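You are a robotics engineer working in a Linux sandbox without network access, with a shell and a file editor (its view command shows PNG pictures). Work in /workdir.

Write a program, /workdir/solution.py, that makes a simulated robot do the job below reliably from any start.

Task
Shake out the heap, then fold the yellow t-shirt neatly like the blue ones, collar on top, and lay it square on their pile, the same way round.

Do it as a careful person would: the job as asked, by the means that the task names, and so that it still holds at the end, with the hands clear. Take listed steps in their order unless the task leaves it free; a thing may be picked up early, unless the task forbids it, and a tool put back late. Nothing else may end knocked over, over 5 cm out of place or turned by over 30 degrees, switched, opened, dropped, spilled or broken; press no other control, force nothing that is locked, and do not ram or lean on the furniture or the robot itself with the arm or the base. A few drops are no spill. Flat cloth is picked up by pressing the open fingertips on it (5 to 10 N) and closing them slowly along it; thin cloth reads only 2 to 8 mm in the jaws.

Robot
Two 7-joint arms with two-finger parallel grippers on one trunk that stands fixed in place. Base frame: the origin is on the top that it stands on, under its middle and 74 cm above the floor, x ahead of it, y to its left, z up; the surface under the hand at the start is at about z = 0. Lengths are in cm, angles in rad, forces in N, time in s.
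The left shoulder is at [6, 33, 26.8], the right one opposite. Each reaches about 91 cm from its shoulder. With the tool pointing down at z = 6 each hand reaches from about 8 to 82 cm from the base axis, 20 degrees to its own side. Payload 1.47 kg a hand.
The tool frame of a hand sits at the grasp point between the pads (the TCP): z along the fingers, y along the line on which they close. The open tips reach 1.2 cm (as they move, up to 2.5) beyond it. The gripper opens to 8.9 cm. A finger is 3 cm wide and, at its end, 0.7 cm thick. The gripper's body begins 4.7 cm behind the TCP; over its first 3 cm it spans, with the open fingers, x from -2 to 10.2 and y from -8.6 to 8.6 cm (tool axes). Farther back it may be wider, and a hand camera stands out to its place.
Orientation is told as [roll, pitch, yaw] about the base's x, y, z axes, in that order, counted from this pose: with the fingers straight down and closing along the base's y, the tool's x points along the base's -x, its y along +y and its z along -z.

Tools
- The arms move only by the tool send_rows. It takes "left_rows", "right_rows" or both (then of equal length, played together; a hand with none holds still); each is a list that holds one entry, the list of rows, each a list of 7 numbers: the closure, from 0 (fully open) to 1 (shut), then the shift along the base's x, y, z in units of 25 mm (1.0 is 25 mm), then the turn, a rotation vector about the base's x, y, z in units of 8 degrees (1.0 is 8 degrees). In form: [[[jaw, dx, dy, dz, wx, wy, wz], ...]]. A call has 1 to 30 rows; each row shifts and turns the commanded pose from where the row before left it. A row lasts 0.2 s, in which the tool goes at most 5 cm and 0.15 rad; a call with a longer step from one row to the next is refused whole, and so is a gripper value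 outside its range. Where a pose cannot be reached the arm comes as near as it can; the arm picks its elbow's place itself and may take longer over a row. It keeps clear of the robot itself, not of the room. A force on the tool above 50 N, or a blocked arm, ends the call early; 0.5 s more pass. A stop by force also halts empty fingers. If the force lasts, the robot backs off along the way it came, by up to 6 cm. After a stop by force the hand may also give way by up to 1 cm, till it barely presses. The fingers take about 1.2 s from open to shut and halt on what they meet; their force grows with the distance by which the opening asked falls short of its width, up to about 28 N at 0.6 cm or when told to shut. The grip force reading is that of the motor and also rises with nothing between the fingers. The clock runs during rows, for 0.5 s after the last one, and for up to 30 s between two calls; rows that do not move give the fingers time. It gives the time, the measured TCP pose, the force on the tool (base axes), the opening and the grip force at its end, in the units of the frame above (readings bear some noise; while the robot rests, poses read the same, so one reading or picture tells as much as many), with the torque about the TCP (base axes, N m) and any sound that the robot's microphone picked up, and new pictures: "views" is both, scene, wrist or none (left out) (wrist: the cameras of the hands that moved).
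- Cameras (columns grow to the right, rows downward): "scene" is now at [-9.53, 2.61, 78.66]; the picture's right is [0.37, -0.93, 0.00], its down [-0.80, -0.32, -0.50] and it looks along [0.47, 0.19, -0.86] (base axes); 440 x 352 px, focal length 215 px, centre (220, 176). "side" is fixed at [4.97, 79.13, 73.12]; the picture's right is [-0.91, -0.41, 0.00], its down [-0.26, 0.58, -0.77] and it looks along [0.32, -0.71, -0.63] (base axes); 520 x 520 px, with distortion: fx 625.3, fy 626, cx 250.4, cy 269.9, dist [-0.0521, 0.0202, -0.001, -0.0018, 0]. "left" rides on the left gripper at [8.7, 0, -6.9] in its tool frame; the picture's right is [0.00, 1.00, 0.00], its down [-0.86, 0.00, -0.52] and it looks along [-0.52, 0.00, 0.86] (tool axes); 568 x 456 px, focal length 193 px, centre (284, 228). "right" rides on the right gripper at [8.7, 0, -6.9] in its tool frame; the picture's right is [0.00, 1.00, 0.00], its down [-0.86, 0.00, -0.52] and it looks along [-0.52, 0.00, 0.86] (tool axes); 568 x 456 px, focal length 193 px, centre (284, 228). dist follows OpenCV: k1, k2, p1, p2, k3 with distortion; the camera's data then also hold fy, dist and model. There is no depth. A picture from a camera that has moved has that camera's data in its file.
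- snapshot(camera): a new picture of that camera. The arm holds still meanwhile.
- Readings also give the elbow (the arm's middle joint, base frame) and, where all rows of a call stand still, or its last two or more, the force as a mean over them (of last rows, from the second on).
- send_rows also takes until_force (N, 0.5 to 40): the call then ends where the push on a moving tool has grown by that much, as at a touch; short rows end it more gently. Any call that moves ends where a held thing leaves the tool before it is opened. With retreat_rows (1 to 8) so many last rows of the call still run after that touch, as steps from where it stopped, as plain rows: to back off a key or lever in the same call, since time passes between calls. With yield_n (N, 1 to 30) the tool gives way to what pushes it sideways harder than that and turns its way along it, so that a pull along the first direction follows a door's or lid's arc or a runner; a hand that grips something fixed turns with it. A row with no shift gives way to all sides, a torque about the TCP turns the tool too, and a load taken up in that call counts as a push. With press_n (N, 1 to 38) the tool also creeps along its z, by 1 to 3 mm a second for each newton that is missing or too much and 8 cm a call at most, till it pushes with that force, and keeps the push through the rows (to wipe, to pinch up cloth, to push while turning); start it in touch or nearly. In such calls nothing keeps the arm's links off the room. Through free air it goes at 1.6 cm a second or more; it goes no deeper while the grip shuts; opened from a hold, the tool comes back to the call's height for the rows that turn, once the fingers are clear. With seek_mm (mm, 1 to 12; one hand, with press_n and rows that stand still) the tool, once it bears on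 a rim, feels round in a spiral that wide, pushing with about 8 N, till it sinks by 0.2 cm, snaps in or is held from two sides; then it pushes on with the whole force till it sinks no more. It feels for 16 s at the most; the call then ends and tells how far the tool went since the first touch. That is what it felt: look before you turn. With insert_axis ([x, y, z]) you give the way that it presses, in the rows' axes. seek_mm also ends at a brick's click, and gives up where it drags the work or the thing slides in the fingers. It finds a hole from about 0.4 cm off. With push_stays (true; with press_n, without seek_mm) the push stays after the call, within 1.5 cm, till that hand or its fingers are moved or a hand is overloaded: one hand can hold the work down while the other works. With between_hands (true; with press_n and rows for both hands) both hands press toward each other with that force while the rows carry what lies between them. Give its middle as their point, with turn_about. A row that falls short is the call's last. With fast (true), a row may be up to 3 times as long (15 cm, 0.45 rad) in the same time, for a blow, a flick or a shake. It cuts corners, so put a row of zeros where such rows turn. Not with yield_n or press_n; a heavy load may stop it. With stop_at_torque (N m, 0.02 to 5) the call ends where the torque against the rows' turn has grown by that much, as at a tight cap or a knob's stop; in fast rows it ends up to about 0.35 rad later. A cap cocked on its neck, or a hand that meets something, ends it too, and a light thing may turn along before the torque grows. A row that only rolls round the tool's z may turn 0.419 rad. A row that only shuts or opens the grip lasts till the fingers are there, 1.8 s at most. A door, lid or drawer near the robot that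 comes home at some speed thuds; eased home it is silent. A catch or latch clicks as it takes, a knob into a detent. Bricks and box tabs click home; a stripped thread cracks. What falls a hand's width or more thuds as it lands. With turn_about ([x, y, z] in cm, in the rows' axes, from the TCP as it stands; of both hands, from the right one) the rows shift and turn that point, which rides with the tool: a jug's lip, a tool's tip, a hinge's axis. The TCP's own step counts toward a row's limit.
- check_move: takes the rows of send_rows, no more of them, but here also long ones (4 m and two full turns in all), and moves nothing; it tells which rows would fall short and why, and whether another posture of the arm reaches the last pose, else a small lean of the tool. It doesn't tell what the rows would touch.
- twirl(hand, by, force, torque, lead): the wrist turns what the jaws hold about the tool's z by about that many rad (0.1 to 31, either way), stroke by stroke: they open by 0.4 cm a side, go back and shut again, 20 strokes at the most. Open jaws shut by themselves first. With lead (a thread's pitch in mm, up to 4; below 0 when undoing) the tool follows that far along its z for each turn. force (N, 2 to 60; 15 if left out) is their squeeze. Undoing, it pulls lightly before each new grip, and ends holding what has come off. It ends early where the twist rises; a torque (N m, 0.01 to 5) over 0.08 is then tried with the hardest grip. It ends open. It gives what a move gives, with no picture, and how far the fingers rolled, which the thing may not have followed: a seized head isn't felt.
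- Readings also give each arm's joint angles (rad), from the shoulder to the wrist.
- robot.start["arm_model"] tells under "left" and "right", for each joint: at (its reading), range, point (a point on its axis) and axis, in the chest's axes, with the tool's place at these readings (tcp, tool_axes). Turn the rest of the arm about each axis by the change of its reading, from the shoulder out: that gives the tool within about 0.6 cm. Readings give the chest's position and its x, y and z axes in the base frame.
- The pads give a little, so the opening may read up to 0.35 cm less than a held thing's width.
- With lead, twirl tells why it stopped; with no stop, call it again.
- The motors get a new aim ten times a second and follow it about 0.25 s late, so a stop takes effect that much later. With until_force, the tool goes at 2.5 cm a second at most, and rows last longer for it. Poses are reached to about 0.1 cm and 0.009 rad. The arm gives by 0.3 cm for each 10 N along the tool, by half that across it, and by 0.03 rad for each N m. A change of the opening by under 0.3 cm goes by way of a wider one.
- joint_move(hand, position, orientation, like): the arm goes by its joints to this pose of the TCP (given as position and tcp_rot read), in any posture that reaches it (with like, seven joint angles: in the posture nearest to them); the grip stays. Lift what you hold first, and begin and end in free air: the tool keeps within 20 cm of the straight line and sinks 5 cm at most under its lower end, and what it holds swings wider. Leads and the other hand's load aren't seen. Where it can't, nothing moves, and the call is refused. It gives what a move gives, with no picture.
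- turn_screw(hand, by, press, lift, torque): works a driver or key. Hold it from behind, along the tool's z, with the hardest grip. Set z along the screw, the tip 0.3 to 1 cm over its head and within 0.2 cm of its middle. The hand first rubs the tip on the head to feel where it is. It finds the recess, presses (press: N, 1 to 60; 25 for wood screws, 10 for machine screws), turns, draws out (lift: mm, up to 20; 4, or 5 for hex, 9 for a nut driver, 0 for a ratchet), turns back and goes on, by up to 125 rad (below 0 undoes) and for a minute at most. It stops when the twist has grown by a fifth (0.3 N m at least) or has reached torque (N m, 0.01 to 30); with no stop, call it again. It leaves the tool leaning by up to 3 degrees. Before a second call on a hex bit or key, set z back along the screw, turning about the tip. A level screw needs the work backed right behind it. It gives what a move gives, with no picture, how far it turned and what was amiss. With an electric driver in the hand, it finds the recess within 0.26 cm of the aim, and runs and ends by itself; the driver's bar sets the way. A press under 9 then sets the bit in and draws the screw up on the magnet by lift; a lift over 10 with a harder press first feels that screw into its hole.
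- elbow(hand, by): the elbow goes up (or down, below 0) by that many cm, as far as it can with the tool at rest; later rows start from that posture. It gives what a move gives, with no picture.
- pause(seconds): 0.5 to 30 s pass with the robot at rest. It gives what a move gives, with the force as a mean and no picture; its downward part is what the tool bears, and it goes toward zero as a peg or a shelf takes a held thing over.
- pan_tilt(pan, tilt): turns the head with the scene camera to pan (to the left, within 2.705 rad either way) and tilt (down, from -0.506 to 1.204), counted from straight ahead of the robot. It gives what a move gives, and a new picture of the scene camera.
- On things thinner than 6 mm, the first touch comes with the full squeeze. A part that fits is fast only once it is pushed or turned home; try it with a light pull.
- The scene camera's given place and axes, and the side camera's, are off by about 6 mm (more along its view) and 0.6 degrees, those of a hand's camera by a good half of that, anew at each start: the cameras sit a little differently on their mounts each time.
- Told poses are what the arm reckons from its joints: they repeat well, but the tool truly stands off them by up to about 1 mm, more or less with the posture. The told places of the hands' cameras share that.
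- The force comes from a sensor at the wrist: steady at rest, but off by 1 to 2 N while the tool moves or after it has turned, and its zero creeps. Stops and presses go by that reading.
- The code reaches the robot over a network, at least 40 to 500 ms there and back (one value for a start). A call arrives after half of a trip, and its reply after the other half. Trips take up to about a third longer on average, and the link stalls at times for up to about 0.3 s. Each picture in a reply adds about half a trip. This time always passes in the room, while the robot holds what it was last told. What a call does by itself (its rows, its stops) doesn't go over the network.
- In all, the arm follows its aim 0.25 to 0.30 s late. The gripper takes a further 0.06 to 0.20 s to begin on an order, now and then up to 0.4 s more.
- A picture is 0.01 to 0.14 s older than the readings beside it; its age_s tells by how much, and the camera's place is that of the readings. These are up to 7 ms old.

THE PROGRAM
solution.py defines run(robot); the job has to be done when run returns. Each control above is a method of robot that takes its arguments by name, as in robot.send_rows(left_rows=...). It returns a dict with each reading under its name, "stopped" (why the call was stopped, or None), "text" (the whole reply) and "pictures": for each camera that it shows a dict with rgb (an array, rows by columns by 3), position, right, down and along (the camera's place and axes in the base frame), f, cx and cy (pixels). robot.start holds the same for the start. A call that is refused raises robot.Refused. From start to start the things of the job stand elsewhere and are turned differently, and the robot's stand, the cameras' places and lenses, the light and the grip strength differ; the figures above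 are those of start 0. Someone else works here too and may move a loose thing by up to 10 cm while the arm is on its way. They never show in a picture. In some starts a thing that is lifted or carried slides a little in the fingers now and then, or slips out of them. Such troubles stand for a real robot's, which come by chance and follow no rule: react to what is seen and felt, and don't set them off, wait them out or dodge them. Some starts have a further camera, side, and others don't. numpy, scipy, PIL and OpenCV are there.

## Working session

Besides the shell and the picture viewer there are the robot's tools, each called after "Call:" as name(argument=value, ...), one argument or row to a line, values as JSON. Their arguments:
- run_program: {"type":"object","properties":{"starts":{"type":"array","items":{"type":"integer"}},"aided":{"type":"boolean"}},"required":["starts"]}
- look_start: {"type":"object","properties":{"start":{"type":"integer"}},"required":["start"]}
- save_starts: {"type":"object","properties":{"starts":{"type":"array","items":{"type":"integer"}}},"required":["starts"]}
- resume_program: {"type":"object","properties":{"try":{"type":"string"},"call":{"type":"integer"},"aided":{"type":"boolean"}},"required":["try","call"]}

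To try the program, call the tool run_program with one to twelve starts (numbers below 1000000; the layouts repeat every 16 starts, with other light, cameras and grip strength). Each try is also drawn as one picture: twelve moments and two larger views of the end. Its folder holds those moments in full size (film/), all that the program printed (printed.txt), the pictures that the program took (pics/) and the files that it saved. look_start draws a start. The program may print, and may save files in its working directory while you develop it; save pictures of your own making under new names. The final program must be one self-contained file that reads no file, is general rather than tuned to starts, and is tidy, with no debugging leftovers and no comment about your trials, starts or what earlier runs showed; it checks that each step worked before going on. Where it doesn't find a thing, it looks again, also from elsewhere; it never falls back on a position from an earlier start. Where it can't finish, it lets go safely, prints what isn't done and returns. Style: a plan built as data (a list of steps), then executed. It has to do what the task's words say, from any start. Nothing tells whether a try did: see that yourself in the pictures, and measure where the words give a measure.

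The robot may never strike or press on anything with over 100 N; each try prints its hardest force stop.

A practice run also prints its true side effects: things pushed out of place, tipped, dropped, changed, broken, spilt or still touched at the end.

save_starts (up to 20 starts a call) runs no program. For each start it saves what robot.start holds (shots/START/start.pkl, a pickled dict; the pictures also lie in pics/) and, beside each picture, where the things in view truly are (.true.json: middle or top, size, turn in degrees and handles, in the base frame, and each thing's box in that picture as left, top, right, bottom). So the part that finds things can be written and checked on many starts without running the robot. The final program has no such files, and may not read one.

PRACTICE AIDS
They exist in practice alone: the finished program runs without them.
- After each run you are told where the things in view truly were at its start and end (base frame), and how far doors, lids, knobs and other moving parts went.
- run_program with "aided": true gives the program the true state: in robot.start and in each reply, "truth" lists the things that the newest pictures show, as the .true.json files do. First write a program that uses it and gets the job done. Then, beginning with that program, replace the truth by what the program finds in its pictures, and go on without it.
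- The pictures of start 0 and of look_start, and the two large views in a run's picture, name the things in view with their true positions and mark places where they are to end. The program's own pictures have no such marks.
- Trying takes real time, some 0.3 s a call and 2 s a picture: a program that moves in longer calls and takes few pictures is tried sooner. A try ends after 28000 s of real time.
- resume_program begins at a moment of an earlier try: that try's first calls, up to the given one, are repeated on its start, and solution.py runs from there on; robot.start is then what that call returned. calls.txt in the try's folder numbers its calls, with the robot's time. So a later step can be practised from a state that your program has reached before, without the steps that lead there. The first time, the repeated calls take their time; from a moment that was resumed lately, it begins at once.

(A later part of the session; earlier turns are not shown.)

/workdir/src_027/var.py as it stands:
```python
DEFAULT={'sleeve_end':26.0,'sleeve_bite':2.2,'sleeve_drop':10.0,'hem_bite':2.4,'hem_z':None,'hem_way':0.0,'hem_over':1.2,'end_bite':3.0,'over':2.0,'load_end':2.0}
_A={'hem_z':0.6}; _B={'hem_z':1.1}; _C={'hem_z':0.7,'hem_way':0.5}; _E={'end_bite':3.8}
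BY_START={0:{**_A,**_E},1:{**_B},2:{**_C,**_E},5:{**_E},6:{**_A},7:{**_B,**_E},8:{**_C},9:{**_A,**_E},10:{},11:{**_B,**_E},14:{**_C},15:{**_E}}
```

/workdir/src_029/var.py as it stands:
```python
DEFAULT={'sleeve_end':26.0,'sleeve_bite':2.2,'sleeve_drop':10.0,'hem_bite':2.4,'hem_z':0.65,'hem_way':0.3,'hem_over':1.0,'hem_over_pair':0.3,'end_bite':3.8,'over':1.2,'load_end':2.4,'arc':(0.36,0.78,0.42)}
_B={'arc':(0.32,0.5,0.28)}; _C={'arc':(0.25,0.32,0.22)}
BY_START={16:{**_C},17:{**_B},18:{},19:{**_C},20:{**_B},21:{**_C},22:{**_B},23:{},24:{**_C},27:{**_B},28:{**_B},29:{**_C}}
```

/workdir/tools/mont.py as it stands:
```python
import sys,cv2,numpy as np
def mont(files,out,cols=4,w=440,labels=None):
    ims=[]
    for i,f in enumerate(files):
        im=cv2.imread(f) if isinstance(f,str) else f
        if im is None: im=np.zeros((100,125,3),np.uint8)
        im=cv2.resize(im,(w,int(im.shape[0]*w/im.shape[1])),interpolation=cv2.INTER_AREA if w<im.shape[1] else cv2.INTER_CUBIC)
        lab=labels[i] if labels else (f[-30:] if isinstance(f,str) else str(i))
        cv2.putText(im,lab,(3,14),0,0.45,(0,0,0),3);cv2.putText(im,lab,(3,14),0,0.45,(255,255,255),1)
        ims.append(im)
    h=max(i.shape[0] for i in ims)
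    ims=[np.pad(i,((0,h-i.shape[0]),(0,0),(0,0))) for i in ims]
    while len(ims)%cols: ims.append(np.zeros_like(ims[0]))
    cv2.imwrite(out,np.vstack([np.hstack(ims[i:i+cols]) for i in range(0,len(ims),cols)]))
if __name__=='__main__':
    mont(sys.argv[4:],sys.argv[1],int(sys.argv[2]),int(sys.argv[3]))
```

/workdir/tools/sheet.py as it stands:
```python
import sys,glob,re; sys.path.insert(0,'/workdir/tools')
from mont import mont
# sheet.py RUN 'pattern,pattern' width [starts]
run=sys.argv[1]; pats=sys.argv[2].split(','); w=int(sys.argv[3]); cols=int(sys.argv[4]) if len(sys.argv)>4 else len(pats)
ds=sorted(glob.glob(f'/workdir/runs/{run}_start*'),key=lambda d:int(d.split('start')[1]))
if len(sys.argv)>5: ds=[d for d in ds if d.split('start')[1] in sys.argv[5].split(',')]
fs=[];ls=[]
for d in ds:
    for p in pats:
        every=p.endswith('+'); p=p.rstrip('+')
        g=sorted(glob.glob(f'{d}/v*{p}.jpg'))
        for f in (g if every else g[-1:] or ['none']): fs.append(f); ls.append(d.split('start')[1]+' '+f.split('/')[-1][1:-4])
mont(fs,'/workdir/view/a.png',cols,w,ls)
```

```bash
cd /workdir; sed -n '/STEP lay it on the pile/,/STEP put the pile/p' runs/031_start35/log.txt | cut -c1-170 | head -30; ls runs/031_start35 | head -80 | tr '\n' ' '; ls runs/031_start35/film | tr '\n' ' '
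```

```text
STEP lay it on the pile @132 r1714
  #133 r1717 t342.6  L[50.4 8.7 44.6] F[-0.4 0.3 0.3] o8.87 j 0.3 0.0 0.6 ez56 R[32.0 -33.1 40.9] F[-0.4 0.0 0.1] o8.87 j -0.2 -0.7 0.6 ez53
       T [69.8 12.5 1.0] [70.1 3.9 1.1] [54.2 2.5 0.9] [53.8 12.6 0.6] n[68.3 8.2 0.9] 0.28 3.7
packet <58.9 8.8 -0.0deg 23.2x21.5> 0.958
gap 2.75
  #135 r1722 t347.0  L[48.6 16.4 15.7] F[-0.2 -0.1 0.4] o4.23 j 0.2 0.0 2.0 ez56 R[48.4 0.9 15.9] F[-0.4 0.1 0.1] o4.28 j -0.0 0.4 2.5 ez52
       T [69.8 12.5 1.0] [70.1 3.9 1.1] [54.2 2.5 0.9] [53.8 12.6 0.6] n[68.3 8.2 0.9] 0.28 3.7
       B fold 30.0 8.9 4.0 2.0
       B fold 30.9 9.3 1.9 -1.0
       B pile 30.5 9.1 0.5 0.0
hover left 0.0 0.0
  #137 r1727 t348.6  L[48.6 16.4 4.8] F[-0.1 -1.0 0.6] o4.23 j 0.2 0.3 2.0 ez54 R[48.4 0.9 5.1] F[-0.5 -0.2 0.3] o4.28 j 0.1 0.6 2.6 ez48
  #138 r1745 t350.2  L[49.1 16.4 2.9] F[2.8 0.4 10.3] o4.4 j 0.2 0.3 2.1 ez53 R[48.6 1.0 3.0] F[0.4 -1.1 7.2] o4.35 j 0.1 0.6 2.6 ez48
  #139 r1799 t353.1  L[50.7 16.3 3.3] F[-3.6 -0.7 12.6] o0.8 j 0.2 0.4 2.0 ez52 R[50.3 1.2 3.2] F[-2.7 0.7 9.1] o0.71 j 0.1 0.7 2.6 ez47
  #140 r1870 t358.0  L[21.2 16.6 9.2] F[0.9 -2.7 0.0] o0.77 j 0.6 -0.7 2.2 ez52 R[21.2 0.5 9.4] F[0.4 1.9 0.0] o0.68 j 0.1 -0.2 2.5 ez56
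  #141 r1890 t359.3  L[21.2 16.5 9.2] F[0.1 -0.6 0.4] o3.55 j 0.6 -0.7 2.2 ez52 R[21.2 0.5 9.4] F[-0.3 0.0 0.2] o3.6 j 0.1 -0.2 2.5 ez56
  #142 r1902 t360.4  L[21.1 16.6 18.1] F[0.2 0.0 0.3] o3.55 j 0.5 -0.9 2.2 ez48 R[21.2 0.5 18.5] F[-0.3 0.0 0.2] o3.6 j 0.2 -0.5 2.4 ez54
STEP see that it lies square on the pile @142 r1902
  #143 r1907 t364.3  L[30.2 8.5 46.6] F[-0.3 0.6 0.4] o8.87 j 0.8 -0.4 0.8 ez56 R[32.0 -33.2 41.0] F[-0.4 -0.2 0.1] o8.87 j 0.3 -0.7 0.8 ez53
       T [41.5 12.7 4.2] [42.2 3.8 3.8] [26.4 2.2 5.9] [25.9 12.4 5.5] n[39.9 8.1 5.0] 0.28 8.2
       B fold 26.9 9.5 4.0 -4.0
       B fold 30.8 9.3 1.9 -1.0
loaded <29.2 8.9 -0.0deg 30.5x22.8> <30.6 8.6 0.0deg 23.8x21.8>
load <0.2 0.0 0.0deg 23.8x21.8>
JUDGE packet 0 {'something sticks out': 0.29, 't is too long or short': 0.29, ' is too wide or narrow': 0.2, 'ed shirt is not square': 0.49, 'r is not in the middle': 0.0
STEP put the pile back @144 r1908
calls.txt film film.png log.txt pics printed.txt solution.py state007.pkl state016.pkl state018.pkl state019.pkl state027.pkl state036.pkl state051.pkl state065.pkl state068.pkl state080.pkl state103.pkl state112.pkl state118.pkl state132.pkl state142.pkl state144.pkl state158.pkl state162.pkl state176.pkl state183.pkl state191.pkl state193.pkl state196.pkl state204.pkl state206.pkl state207.pkl state215.pkl v001_pile.jpg v001_pile.pkl v002_survey.jpg v002_survey.pkl v003_heap.jpg v003_heap.pkl v004_line.jpg v004_line.pkl v005_diag.jpg v005_diag.pkl v006_sleeves.jpg v006_sleeves.pkl v007_open.jpg v007_open.pkl v008_flat.jpg v008_flat.pkl v009_side.jpg v009_side.pkl v010_side.jpg v010_side.pkl v011_side.jpg v011_side.pkl v012_side.jpg v012_side.pkl v013_side.jpg v013_side.pkl v014_strip.jpg v014_strip.pkl v015_packet.jpg v015_packet.pkl v016_stereo.jpg v016_stereo.pkl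 v017_stereo.jpg v017_stereo.pkl v018_pile.jpg v018_pile.pkl v019_pile.jpg v019_pile.pkl v020_pile.jpg v020_pile.pkl v021_packet.jpg v021_packet.pkl v022_load.jpg v022_load.pkl v023_load.jpg v023_load.pkl 00_0s.png 01_27s.png 02_58s.png 03_84s.png 04_115s.png 05_150s.png 06_192s.png 07_242s.png 08_302s.png 09_382s.png 10_485s.png 11_574s.png 
```

```bash
cd /workdir; for s in 42 44 46 34; do echo "== $s"; sed -n '/STEP fold the collar/,/STEP see that it is\|STEP have/p' runs/031_start$s/log.txt | grep -vE '^       [TB] |hover|elbow' | sed -E 's/ j [^ ]+ [^ ]+ [^ ]+ ez[0-9]+//g' | cut -c1-190 | sed -n 3,16p; done; python3 tools/sheet.py 031 'strip' 480 4 32,34,35,36,39,40,41,42,44,46,33 2>/dev/null; cat tools/opens.py | head -20; ls tools
```

```text
== 42
  #109 r1638 t260.7  L[22.6 17.2 15.7] F[0.1 0.6 0.1] o4.23 R[21.7 1.2 15.4] F[-2.5 0.8 -0.4] o4.28
  #111 r1643 t262.3  L[22.6 17.1 4.9] F[0.1 0.1 0.1] o4.23 R[21.7 1.2 4.7] F[-2.5 0.8 -0.2] o4.28
  #112 r1658 t264.4  L[22.8 17.0 2.6] F[1.8 2.2 9.4] o4.37 R[22.0 1.4 2.5] F[-0.4 0.2 9.0] o4.4
  #113 r1691 t267.4  L[24.6 16.9 2.9] F[-0.6 -0.1 6.1] o0.25 R[23.7 1.4 2.9] F[-4.6 2.6 8.4] o0.73
  #114 r1710 t268.9 stopped in row 5 (right hand): the held thing left the tool; the commanded pose is now the measured one L[29.5 16.9 8.0] F[0.0 -0.5 1.0] o0.25 R[28.8 0.9 7.9] F[-1.6 2.2 
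off left [3.815e+01 1.000e-02] [67.5 15.7  2.2] stopped in row 5 (right hand): the held thing left the tool; the commanded pose is now the measured one
off right [3.841e+01 1.000e-02] [67.  -0.7  2.2] stopped in row 5 (right hand): the held thing left the tool; the commanded pose is now the measured one
SETBACK fold the collar end over stopped in row 5 (right hand): the held thing left the tool; the commanded pose is now the measured one
  #115 r1723 t270.3  L[29.3 17.0 7.8] F[0.1 0.5 0.0] o6.24 R[28.5 0.9 7.7] F[-2.2 1.0 -0.3] o6.24
  #116 r1729 t271.6  L[29.3 17.1 20.4] F[0.2 -0.2 -0.1] o6.24 R[28.5 0.8 20.3] F[-2.2 1.1 -0.6] o6.24
STEP have the pile out of the way @116 r1729
== 44
  #125 r1611 t276.4  L[23.6 44.8 15.5] F[-1.4 -2.2 0.2] o4.28 R[22.1 28.0 15.4] F[-0.5 -4.1 -1.3] o4.28
  #127 r1615 t277.7  L[23.7 44.9 4.7] F[-1.6 -2.1 0.3] o4.28 R[21.7 28.1 4.8] F[-0.6 -4.2 -1.3] o4.28
  #128 r1625 t279.1  L[24.1 45.0 2.6] F[0.8 -3.7 9.2] o4.4 R[21.8 28.3 3.0] F[1.0 -5.2 4.5] o4.36
  #129 r1653 t281.9  L[25.6 44.7 2.8] F[-3.1 -1.0 9.7] o0.28 R[23.2 28.5 2.9] F[-2.4 -3.6 4.5] o0.0
missed ['right']
  #130 r1670 t284.0  L[25.6 44.7 2.8] F[-3.5 -1.0 8.8] o0.32 R[23.3 28.3 3.4] F[-0.6 -4.0 -2.1] o4.24
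  #131 r1677 t284.8  L[25.6 44.7 2.8] F[-3.2 -1.1 8.8] o0.32 R[22.5 28.1 4.7] F[-1.0 -4.3 -2.1] o4.24
  #132 r1690 t286.1  L[25.6 44.7 2.8] F[-3.2 -1.0 8.8] o0.32 R[22.8 28.3 2.9] F[1.0 -5.4 5.2] o4.32
  #133 r1721 t288.9  L[25.6 44.7 2.8] F[-3.2 -1.0 8.6] o0.32 R[24.0 28.5 2.9] F[-2.7 -3.5 4.3] o0.36
  #134 r1772 t293.7  L[66.7 39.8 4.8] F[-1.5 -2.3 0.1] o0.32 R[63.2 22.4 4.4] F[-0.6 -4.1 -3.1] o0.36
  #135 r1800 t297.2  L[69.3 39.3 13.2] F[-2.4 -1.6 -0.1] o2.48 R[66.9 21.8 13.2] F[-0.6 -4.3 -3.8] o2.48
STEP see that it is folded neatly @135 r1800
== 46
  #105 r1512 t244.1  L[24.0 22.1 15.8] F[0.3 -1.1 -0.5] o4.24 R[22.9 6.1 15.6] F[0.8 -0.1 0.8] o4.24
  #107 r1515 t245.6  L[24.1 22.0 4.9] F[0.6 -1.1 -0.5] o4.24 R[23.0 6.1 4.8] F[0.3 0.1 0.6] o4.24
  #108 r1524 t247.0  L[24.4 21.9 2.8] F[1.6 -0.4 7.3] o4.32 R[23.2 6.3 2.6] F[2.3 -1.9 9.5] o4.37
  #109 r1554 t249.9  L[26.0 21.9 2.9] F[-1.0 -1.8 6.0] o0.0 R[24.9 6.3 2.9] F[-1.3 0.0 7.9] o0.29
missed ['left']
  #110 r1568 t251.3  L[25.9 21.9 3.8] F[0.1 -1.0 -0.4] o4.2 R[24.9 6.3 2.9] F[-1.2 0.1 7.8] o0.29
  #111 r1579 t252.1  L[25.1 22.0 5.0] F[0.6 -1.2 -0.1] o4.24 R[24.9 6.3 2.9] F[-1.1 0.3 7.5] o0.29
  #112 r1593 t253.6  L[25.3 21.9 2.7] F[1.5 0.7 7.1] o4.32 R[24.9 6.3 2.9] F[-1.1 0.0 7.7] o0.29
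  #113 r1626 t256.4  L[27.1 21.8 2.9] F[-1.7 -0.9 8.5] o0.6 R[24.9 6.3 2.9] F[-0.9 0.0 7.5] o0.29
  #114 r1719 t261.3  L[66.7 21.1 4.9] F[0.1 -1.8 0.1] o0.48 R[67.7 4.8 4.9] F[0.3 0.8 0.8] o0.24
  #115 r1743 t263.8  L[69.4 21.0 13.3] F[0.0 -1.9 -0.9] o2.44 R[70.4 4.5 13.4] F[1.3 -0.7 0.4] o2.52
STEP see that it is folded neatly @115 r1743
== 34
  #103 r1479 t252.9  L[19.5 15.3 15.6] F[-0.1 0.4 0.7] o4.24 R[17.5 -0.3 15.5] F[0.1 -0.7 -1.5] o4.24
  #104 r1481 t254.7  L[19.6 15.2 15.6] F[-0.5 0.2 0.8] o4.24 R[17.5 -0.3 15.6] F[0.3 -0.5 -1.6] o4.24
  #106 r1484 t256.5  L[19.6 15.2 4.7] F[-0.4 0.6 0.7] o4.24 R[17.5 -0.3 4.8] F[0.2 -0.6 -1.4] o4.24
  #107 r1496 t258.1  L[19.8 15.0 2.6] F[2.3 2.1 11.0] o4.4 R[17.8 -0.1 2.6] F[2.1 -2.4 9.8] o4.36
  #108 r1531 t261.2  L[21.6 14.8 2.9] F[-2.7 -0.1 9.7] o0.4 R[19.5 -0.2 2.9] F[-1.3 0.2 4.3] o0.32
  #109 r1582 t265.6  L[62.7 10.8 4.8] F[-0.8 -0.3 1.5] o0.32 R[61.6 -5.2 4.7] F[-0.4 0.1 -1.6] o0.24
  #110 r1610 t268.4  L[65.1 10.4 13.2] F[-0.2 0.3 0.3] o2.52 R[64.4 -5.5 13.2] F[-0.1 -0.5 -1.7] o2.48
STEP see that it is folded neatly @110 r1610
import sys,re,glob,collections
res=collections.defaultdict(list)
for run in sys.argv[1:]:
  for d in sorted(glob.glob(f'/workdir/runs/{run}_start*'),key=lambda d:int(d.split('start')[1])):
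    step=None;prev=[8,8]
    for l in open(d+'/log.txt',errors='ignore'):
        if l.startswith('STEP'): step=l[5:].split(' @')[0]
        if l.startswith('  #'):
            op=list(map(float,re.findall(r' o(-?[\d.]+)',l)))
            if len(op)!=2: continue
            for i in(0,1):
                if prev[i]>3 and op[i]<2: res[step].append(f"{d.split('start')[1]}{'LR'[i]}:{op[i]}")
            prev=op
for k,v in res.items(): print(k,*v)
build.sh
dev.sh
dry.py
fake.py
hems.py
known.py
lib.py
log.sh
mont.py
opens.py
ortho.py
seg0.py
sheet.py
states.py
```

```bash
cd /workdir && ls -d runs/03* && wc -l src/*.py && cat src/var.py && cat src/fold.py
```

```text
runs/031_start32
runs/031_start33
runs/031_start34
runs/031_start35
runs/031_start36
runs/031_start39
runs/031_start40
runs/031_start41
runs/031_start42
runs/031_start44
runs/031_start46
runs/031_start47
  266 src/arms.py
   77 src/dev.py
  308 src/fold.py
   41 src/head.py
  454 src/job.py
    1 src/known.py
  256 src/pics.py
   81 src/plan.py
   13 src/s1.py
    1 src/states.py
  157 src/table.py
   12 src/tail.py
    3 src/var.py
 1670 total
DEFAULT={'sleeve_end':26.0,'sleeve_bite':2.2,'sleeve_drop':10.0,'hem_bite':2.4,'hem_z':0.65,'hem_way':0.3,'end_bite':3.1,'over':1.7,'load_end':2.4,'arc':(0.27,0.38,0.24),'unwind':1.9}
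BY_START={}
BY_START={33:{'unwind':0.7},39:{'unwind':0.7},36:{'force':'askew'},41:{'force':'askew'},47:{'force':'folded in too far'}}

# ---------------------------------------------------------------- the steps: folding

Flap = namedtuple("Flap", "along out fold pull")
FLAP_BITE = 2.4


def see_frame(job):
    """Looks at the shirt, and keeps the frame of its body on it."""
    shirt = job.see_shirt(job.frame.centre)
    job.frame, job.framed = job.framed.follow(job.frame, shirt), shirt


def flaps_out(job, side):
    """What is still to be turned over on one side, by the hand that takes it when both do: the sleeve, the hem's corner."""
    frame, half = job.frame, job.table.folded.width / 2
    near, far = HANDS[::side]
    flaps = {}
    stations = np.linspace(-0.4, -0.1, 13) * frame.length
    outs = np.array([job.shirt.edge(frame, along=u, side=side, band=1.5) for u in stations])
    if outs.max() > half + 4.0:
        room = read(job.table.room, frame.place(stations, side * (outs + 0.5)))
        best = np.argmin(0.5 * abs(stations + frame.length / 4) - outs + 4.0 * np.maximum(2.2 - room, 0.0))
        flaps[near] = Flap(stations[best], outs[best] - FLAP_BITE, half + 0.2, 0.0)
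    along, aside = frame.local(job.shirt.outline)
    corner = np.argmax(along + 1.5 * side * aside)
    out = side * aside[corner]
    if out > half + 4.0:
        flaps[far] = Flap(along[corner] - 2.0, out - FLAP_BITE, half - (0.3 if side < 0 else 1.0), min(frame.length / 2 - along[corner], 2.2))
    elif out > max(half + 1.3, outs.min() + 0.8) and not flaps:
        flaps[far] = Flap(along[corner] - 2.5, out - FLAP_BITE, half - 2.3, 0.0)
    return flaps


def turn_flaps(job, side, flaps):
    """Takes the shirt's edge at each flap and lays it over toward the middle."""
    frame, arms = job.frame, job.arms
    inward = -side * across(frame.axis)
    for hand in HANDS:
        if hand not in flaps:
            arms.travel({hand: job.parked(hand, frame.centre)})
    grips, paths = {}, {}
    for hand, flap in flaps.items():
        spot, radius = frame.place(flap.along, side * flap.out), max(flap.out - flap.fold, 2.0)
        grips[hand] = job.grip(hand, spot, inward, heading(inward), [(at(spot + 2 * radius * inward, 2.0), 0.0)])
        trace("flap", side, np.round(flap, 1), hand, round(grips[hand].yaw, 2))
        paths[hand] = [Pose(at(spot + share * (radius * inward + flap.pull / 2 * frame.axis), z), grips[hand].yaw, 1.0)
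                       for share, z in ((0.35, 0.6 * radius + 0.5), (1.0, 0.85 * radius + 0.7), (1.7, 0.5 * radius + 1.2), (2.0, 1.7))]
    job.pinch(grips)
    job.carry([{h: path[i] for h, path in paths.items()} for i in range(4)], step=2.0)
    job.stroke_out(dict.fromkeys(flaps, inward), 1.6)


def fold_side(job, side):
    """Folds one side onto the back: the right one with both hands if they reach, else the sleeve and then the hem."""
    half = job.table.folded.width / 2
    for turns_left in (3, 2, 1, 0):
        see_frame(job)
        trace("side", side, fmt(job.frame), profile(job))
        keep("side", job.view, [], job.shirt, [corners(Box(job.frame.centre, job.frame.angle, job.frame.length, 2 * half))])
        flaps = flaps_out(job, side)
        if not flaps or not turns_left:
            break
        spots = {h: job.frame.place(flap.along, side * flap.out) for h, flap in flaps.items()}
        if side > 0 or len(flaps) < 2 or max(from_shoulder(h, spot) for h, spot in spots.items()) > EASY_REACH - 1.0:
            first = next(iter(flaps))
            flaps = {"left" if side > 0 or from_shoulder("right", spots[first]) > 72.0 else "right": flaps[first]}
        turn_flaps(job, side, flaps)
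    edges = [job.shirt.edge(job.frame, along=u, side=side, band=0.4) for u in np.linspace(-0.38, 0.44, 15) * job.frame.length]
    flaw = job.worst("side", {"the folded side sticks out": (max(edges) - half) / 1.9,
                              "the side is folded in too far": (half - min(edges)) / 2.8}, 0.12)
    if flaw:
        raise start_anew(job, flaw)


def fold_right_side(job):
    fold_side(job, -1)


def fold_left_side(job):
    fold_side(job, 1)


def end_grips(job, frame, bite, later):
    """Grips for both hands at the near end of a frame, the cameras turned away from each other."""
    grips = {}
    for hand in HANDS:
        aside = SIDE[hand] * GRIP_SPREAD
        spot = frame.place(bite - job.shirt.edge(frame, aside=aside, side=-1, band=1.0), aside)
        grips[hand] = job.grip(hand, spot, frame.axis, frame.angle, later(hand), camera=frame.angle + SIDE[hand] * math.pi / 2)
    return grips


def fold_across(job):
    """Both hands lay the collar end over onto the hem."""
    see_frame(job)
    frame = job.frame
    grips = end_grips(job, frame, V["end_bite"], lambda h: [(at(frame.place(frame.length / 2 - 5.0, SIDE[h] * GRIP_SPREAD), 2.0), 0.0)])
    keep("strip", job.view, [g.spot for g in grips.values()], job.shirt, [corners(frame)])
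    job.pinch(grips)
    fold = V["over"] / 2 + 0.3
    radii = {h: fold - frame.local(job.arms.pose[h].p[:2])[0] - 1.0 for h in HANDS}
    job.carry([{h: Pose(at(frame.place(fold + share * radii[h], SIDE[h] * (GRIP_SPREAD + 0.2)), rise * radii[h] + 2.2), grips[h].yaw, 1.0)
                for h in HANDS} for share, rise in zip((-0.7, 0.0, 0.7, 1.0), (*V["arc"], 0.0))], step=3.0)
    job.stroke_out(dict.fromkeys(HANDS, frame.axis), 1.2, 3.5)
    job.packet = Box(frame.place(frame.length / 4), frame.angle, frame.length / 2, job.table.folded.width)


def see_packet(job):
    shirt = job.see_shirt(job.packet.centre, FOLDED_HEIGHT)
    job.packet = Box.around(shirt.outline, job.packet.angle)
    trace("packet", fmt(job.packet), round(shirt.area / job.packet.length / job.packet.width, 3))
    keep("packet", job.view, [], shirt, [corners(job.packet)])


def packet_flaws(job, packet):
    """How the folded shirt in the last view differs from a neat one of the blue shirts' size."""
    shirt, folded = job.shirt, job.table.folded
    front = job.view.print_on(shirt)
    if area(front) < 25.0:
        return {"the front is not on top": math.inf}
    aside = packet.local(MAP_XY[front].mean(0))[1]
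    plain = (Box(packet.place(-2.0), packet.angle, packet.length - 4.0, packet.width).mask()
             & ~within(packet.place(packet.length / 2 - 1.0), 9.5) & ~Box(packet.place(-packet.length / 2, aside), packet.angle, 12.0, 6.0).mask())
    run = np.linspace(-0.42, 0.42, 15)
    edges = [[shirt.edge(packet, side=side, band=0.5, **{way: share * size}) for share in run]
             for way, size in (("along", packet.length), ("aside", packet.width)) for side in (1, -1)]
    return {"something sticks out": max(max(edge) - np.median(edge) for edge in edges) / 1.45,
            "the folded shirt is too long or short": abs(packet.length - folded.length) / 1.8,
            "the folded shirt is too wide or narrow": abs(packet.width - folded.width) / 1.7,
            "the folded shirt is not square": (1.0 - shirt.area / packet.length / packet.width) / 0.105,
            "the collar is not in the middle": abs(aside) / 1.3,
            "the folded shirt is creased": job.view.creases(shirt, plain) / 21.0}


def check_packet(job):
    """The folded shirt has to be smooth, square and as large as the blue ones, with its collar in the middle on top."""
    see_packet(job)
    keep("stereo", job.look(job.packet.centre - 8.0 * LEFT, height=30.0), [], job.shirt); keep("stereo", job.look(job.packet.centre + 8.0 * LEFT, height=30.0), [], job.shirt)
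    flaw = job.worst("packet", packet_flaws(job, job.packet), 0.1)
    if flaw:
        raise start_anew(job, flaw)


# ---------------------------------------------------------------- the steps: the pile


def push(job, pushes, glide, turn, clearance):
    """Pushes the board along with the tips of the left hand's open fingers; False if they cannot get down beside it."""
    arms, board = job.arms, job.board
    way, offset, _ = pushes.contact(glide, turn)

    def stand(share, gap):
        centre, angle = pushes.moved(board.centre @ [1, 1j], board.angle, glide, turn, share)
        spot = centre + np.exp(1j * angle) * (offset - gap * way)
        return np.array([spot.real, spot.imag]), angle + np.angle(way)

    def strain(yaw_offset):
        """How badly the wrist, and the camera beside it, fit at the worst place on the way."""
        worst = 0.0
        for spot, ahead in (stand(share, 0.0) for share in np.linspace(0, 1, 7)):
            column = SHOULDER["left"] - spot
            squeeze = Pose(spot, ahead + yaw_offset, 0.0).girth(unit(column)) + COLUMN_RADIUS + 3.0 - np.linalg.norm(column)
            worst = max(worst, abs(ahead + yaw_offset - bearing("left", spot)) + 0.2 * max(squeeze, 0.0))
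        return worst

    spot, ahead = stand(0.0, 0.0)
    yaw_offset = min((wound("left", spot, ahead + flip) - ahead for flip in (0.0, math.pi)), key=strain)

    def pose(share, gap, z):
        spot, ahead = stand(share, gap)
        return {"left": arms.skimming("left", Pose(at(spot, z), ahead + yaw_offset, 0.0, 0.1 * math.cos(yaw_offset)))}

    trace("push", np.round(glide, 1), round(turn, 2), np.round(offset, 1), round(strain(yaw_offset), 2))
    arms.travel(pose(0.0, clearance, 10.0), height=15.0)
    if not arms.follow([pose(0.0, clearance, -0.9)], step=2.0, until_force=4.0):
        arms.follow([arms.shifted(["left"], [0.0, 0.0, 9.0])])
        return False
    low = -1.15 + arms.aim["left"][0][2] - arms.measured("left")[0][2]
    return arms.follow([pose(share, 0.0, low) for share in np.linspace(0.0, 1.0, 2 + int(abs(glide) / 4))]
                       + [pose(1.0, 2.0, 0.0), pose(1.0, 2.0, 12.0)], step=2.0, touching=True)


def see_board(job, centre, about):
    (see_load if job.load else see_pile)(job, centre, about)


def lies_at(board, goal, near, straight):
    return np.linalg.norm(board.centre - goal.centre) < near and abs(wrap(board.angle - goal.angle)) < straight


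def move_board(job, goal, in_the_way=False):
    """Pushes the board, looking again after every push, till it lies at a goal."""
    pushes, clearance = Pushes(job.table, in_the_way), 2.0
    for count in range(9):
        if lies_at(job.board, goal, 1.6 + 0.15 * count, 0.09 + 0.01 * count):
            return
        step = pushes.first(job.board, goal)
        if step is None:
            break
        pushed = push(job, pushes, *step, clearance)
        clearance = 2.0 if pushed else min(clearance + 1.5, 5.0)
        centre, angle = pushes.moved(job.board.centre @ [1, 1j], job.board.angle, *step, float(pushed))
        see_board(job, np.array([centre.real, centre.imag]), angle)
    if not lies_at(job.board, goal, 3.0, 0.2):
        raise Setback("the pile could not be pushed into place")


def fetch_pile(job):
    """The pile lies beyond the right hand's reach, so it is pushed up to the folded shirt."""
    table = job.table
    see_pile(job, job.board.centre, job.board.angle)
    if not job.pile_out and not lies_at(job.board, table.home, 3.2, 0.22):
        table.home = Box(job.board.centre, job.board.angle, table.home.length, table.home.width)
    job.pile_out = True
    station = table.choose_station(job.packet)
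    trace("station", fmt(station))
    move_board(job, station, job.packet.mask())


def load_pile(job):
    """Both hands take the folded edge and draw the shirt up onto the pile."""
    see_packet(job)
    packet, top = job.packet, job.top_shirt
    if not lies_at(job.board, job.table.choose_station(packet), 4.5, 0.3):
        raise Setback("the shirt and the pile no longer lie together", check_packet)
    turn, end = wrap(top.angle - packet.angle), V["load_end"] - packet.length / 2
    gap = -packet.length / 2 - packet.local(job.board.place(job.board.length / 2, np.array([-1, 1]) * GRIP_SPREAD))[0].max()
    trace("gap", gap)
    grips = end_grips(job, packet, np.clip(5.2 - gap, 3.2, 4.4), lambda h: [(at(top.place(end, SIDE[h] * GRIP_SPREAD), 7.0), turn)])
    job.pinch(grips)
    job.load = top
    job.carry([{h: Pose(at(top.place(along, SIDE[h] * (GRIP_SPREAD + 0.2)), PILE_TOP + rise), grips[h].yaw + turn, 1.0) for h in HANDS}
               for along, rise in ((17.0, 1.5), (14.0, 4.2), (6.0, 5.2), (-4.0, 3.2), (end, 1.7))], step=2.0)
    job.let_go(HANDS, 0.6)


def check_load(job):
    """The shirt has to be still neat, and its edges have to lie over those of the blue one."""
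    folded = job.table.folded
    see_load(job, job.board.centre, job.board.angle)
    load = job.load.seen_from(job.top_shirt)
    trace("load", fmt(load))
    off = abs(load.centre + [0.7, 0.0]) + abs(np.array([load.length - folded.length, load.width - folded.width])) / 2
    flaw = job.worst("packet", {**{k: v / 1.2 for k, v in packet_flaws(job, job.load).items()},
                                "the shirt lies off the pile": off.max() / 2.2, "the shirt lies askew": abs(load.angle) / 0.13}, 0.1)
    if flaw:
        raise start_anew(job, flaw)


def see_load(job, centre, about):
    """Looks at the pile with the yellow shirt on it, from another place too if glare hides a part of it."""
    height, home = PILE_TOP + FOLDED_HEIGHT, job.table.home
    for centre in [centre, *SEARCH[::-1]]:
        sights = []
        for back in (0.0, 0.0, -12.0, 12.0):
            view = job.look(centre, height=44.0, nod=0.12, back=back).at_height(height)
            shirt = view.shirt()
            if shirt is None:
                break
            if view.shows_whole(shirt) and np.linalg.norm(shirt.centre - centre) < 7.0:
                sights.append((view, shirt))
                if shirt.area > 0.83 * job.packet.length * job.packet.width:
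                    break
            else:
                centre = shirt.centre
        if sights:
            job.view, job.shirt = max(sights, key=lambda sight: sight[1].area)
            job.load = Box.around(job.shirt.outline, about)
            seen = find_board(job.view, job.shirt, height, about)
            job.board = Box(seen.place((seen.length - home.length) / 2), seen.angle, home.length, home.width)
            trace("loaded", fmt(seen), fmt(job.load))
            keep("load", job.view, [], job.shirt, [corners(job.board), corners(job.load)])
            return seen
    raise Setback("the pile is not to be seen")


def return_pile(job):
    """The pile is pushed back to where it lay."""
    if not lies_at(job.board, job.table.home, 1.6, 0.09):
        see_board(job, job.board.centre, job.board.angle)
        move_board(job, job.table.home)
    job.pile_out = False


def check_pile(job):
    """The shirt must not have slid off on the way."""
    seen, home = see_load(job, job.board.centre, job.board.angle), job.table.home
    if seen.length > home.length + 2.0 or seen.width > home.width + 2.0:
        raise start_anew(job, "the shirt has slid on the pile")


def make_room(job):
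    """Before the shirt is spread anew, it is taken off the pile and the pile is put back."""
    if job.load:
        on_top = job.see_shirt(job.board.centre, PILE_TOP).mask & job.board.mask(-7.0)
        if on_top.any():
            spot, aside = MAP_XY[on_top].mean(0), job.table.site.place(job.table.site.length / 4)
            hand = "right" if from_shoulder("right", spot) < 70.0 else "left"
            job.arms.travel({OTHER[hand]: job.parked(OTHER[hand], spot)})
            job.pinch({hand: job.grip(hand, spot, np.zeros(2), 0.0, [(at(aside, 14.0), 0.0)], strictness=0.0)}, PILE_TOP + 0.5)
            job.carry([{hand: job.arms.pose[hand].but(p=at(place, z))} for place, z in ((spot, 42.0), (aside, 42.0), (aside, 14.0))])
            job.put_down([hand])
        job.see_shirt(job.table.site.centre)
        job.load = None
    if job.pile_out:
        return_pile(job)
```

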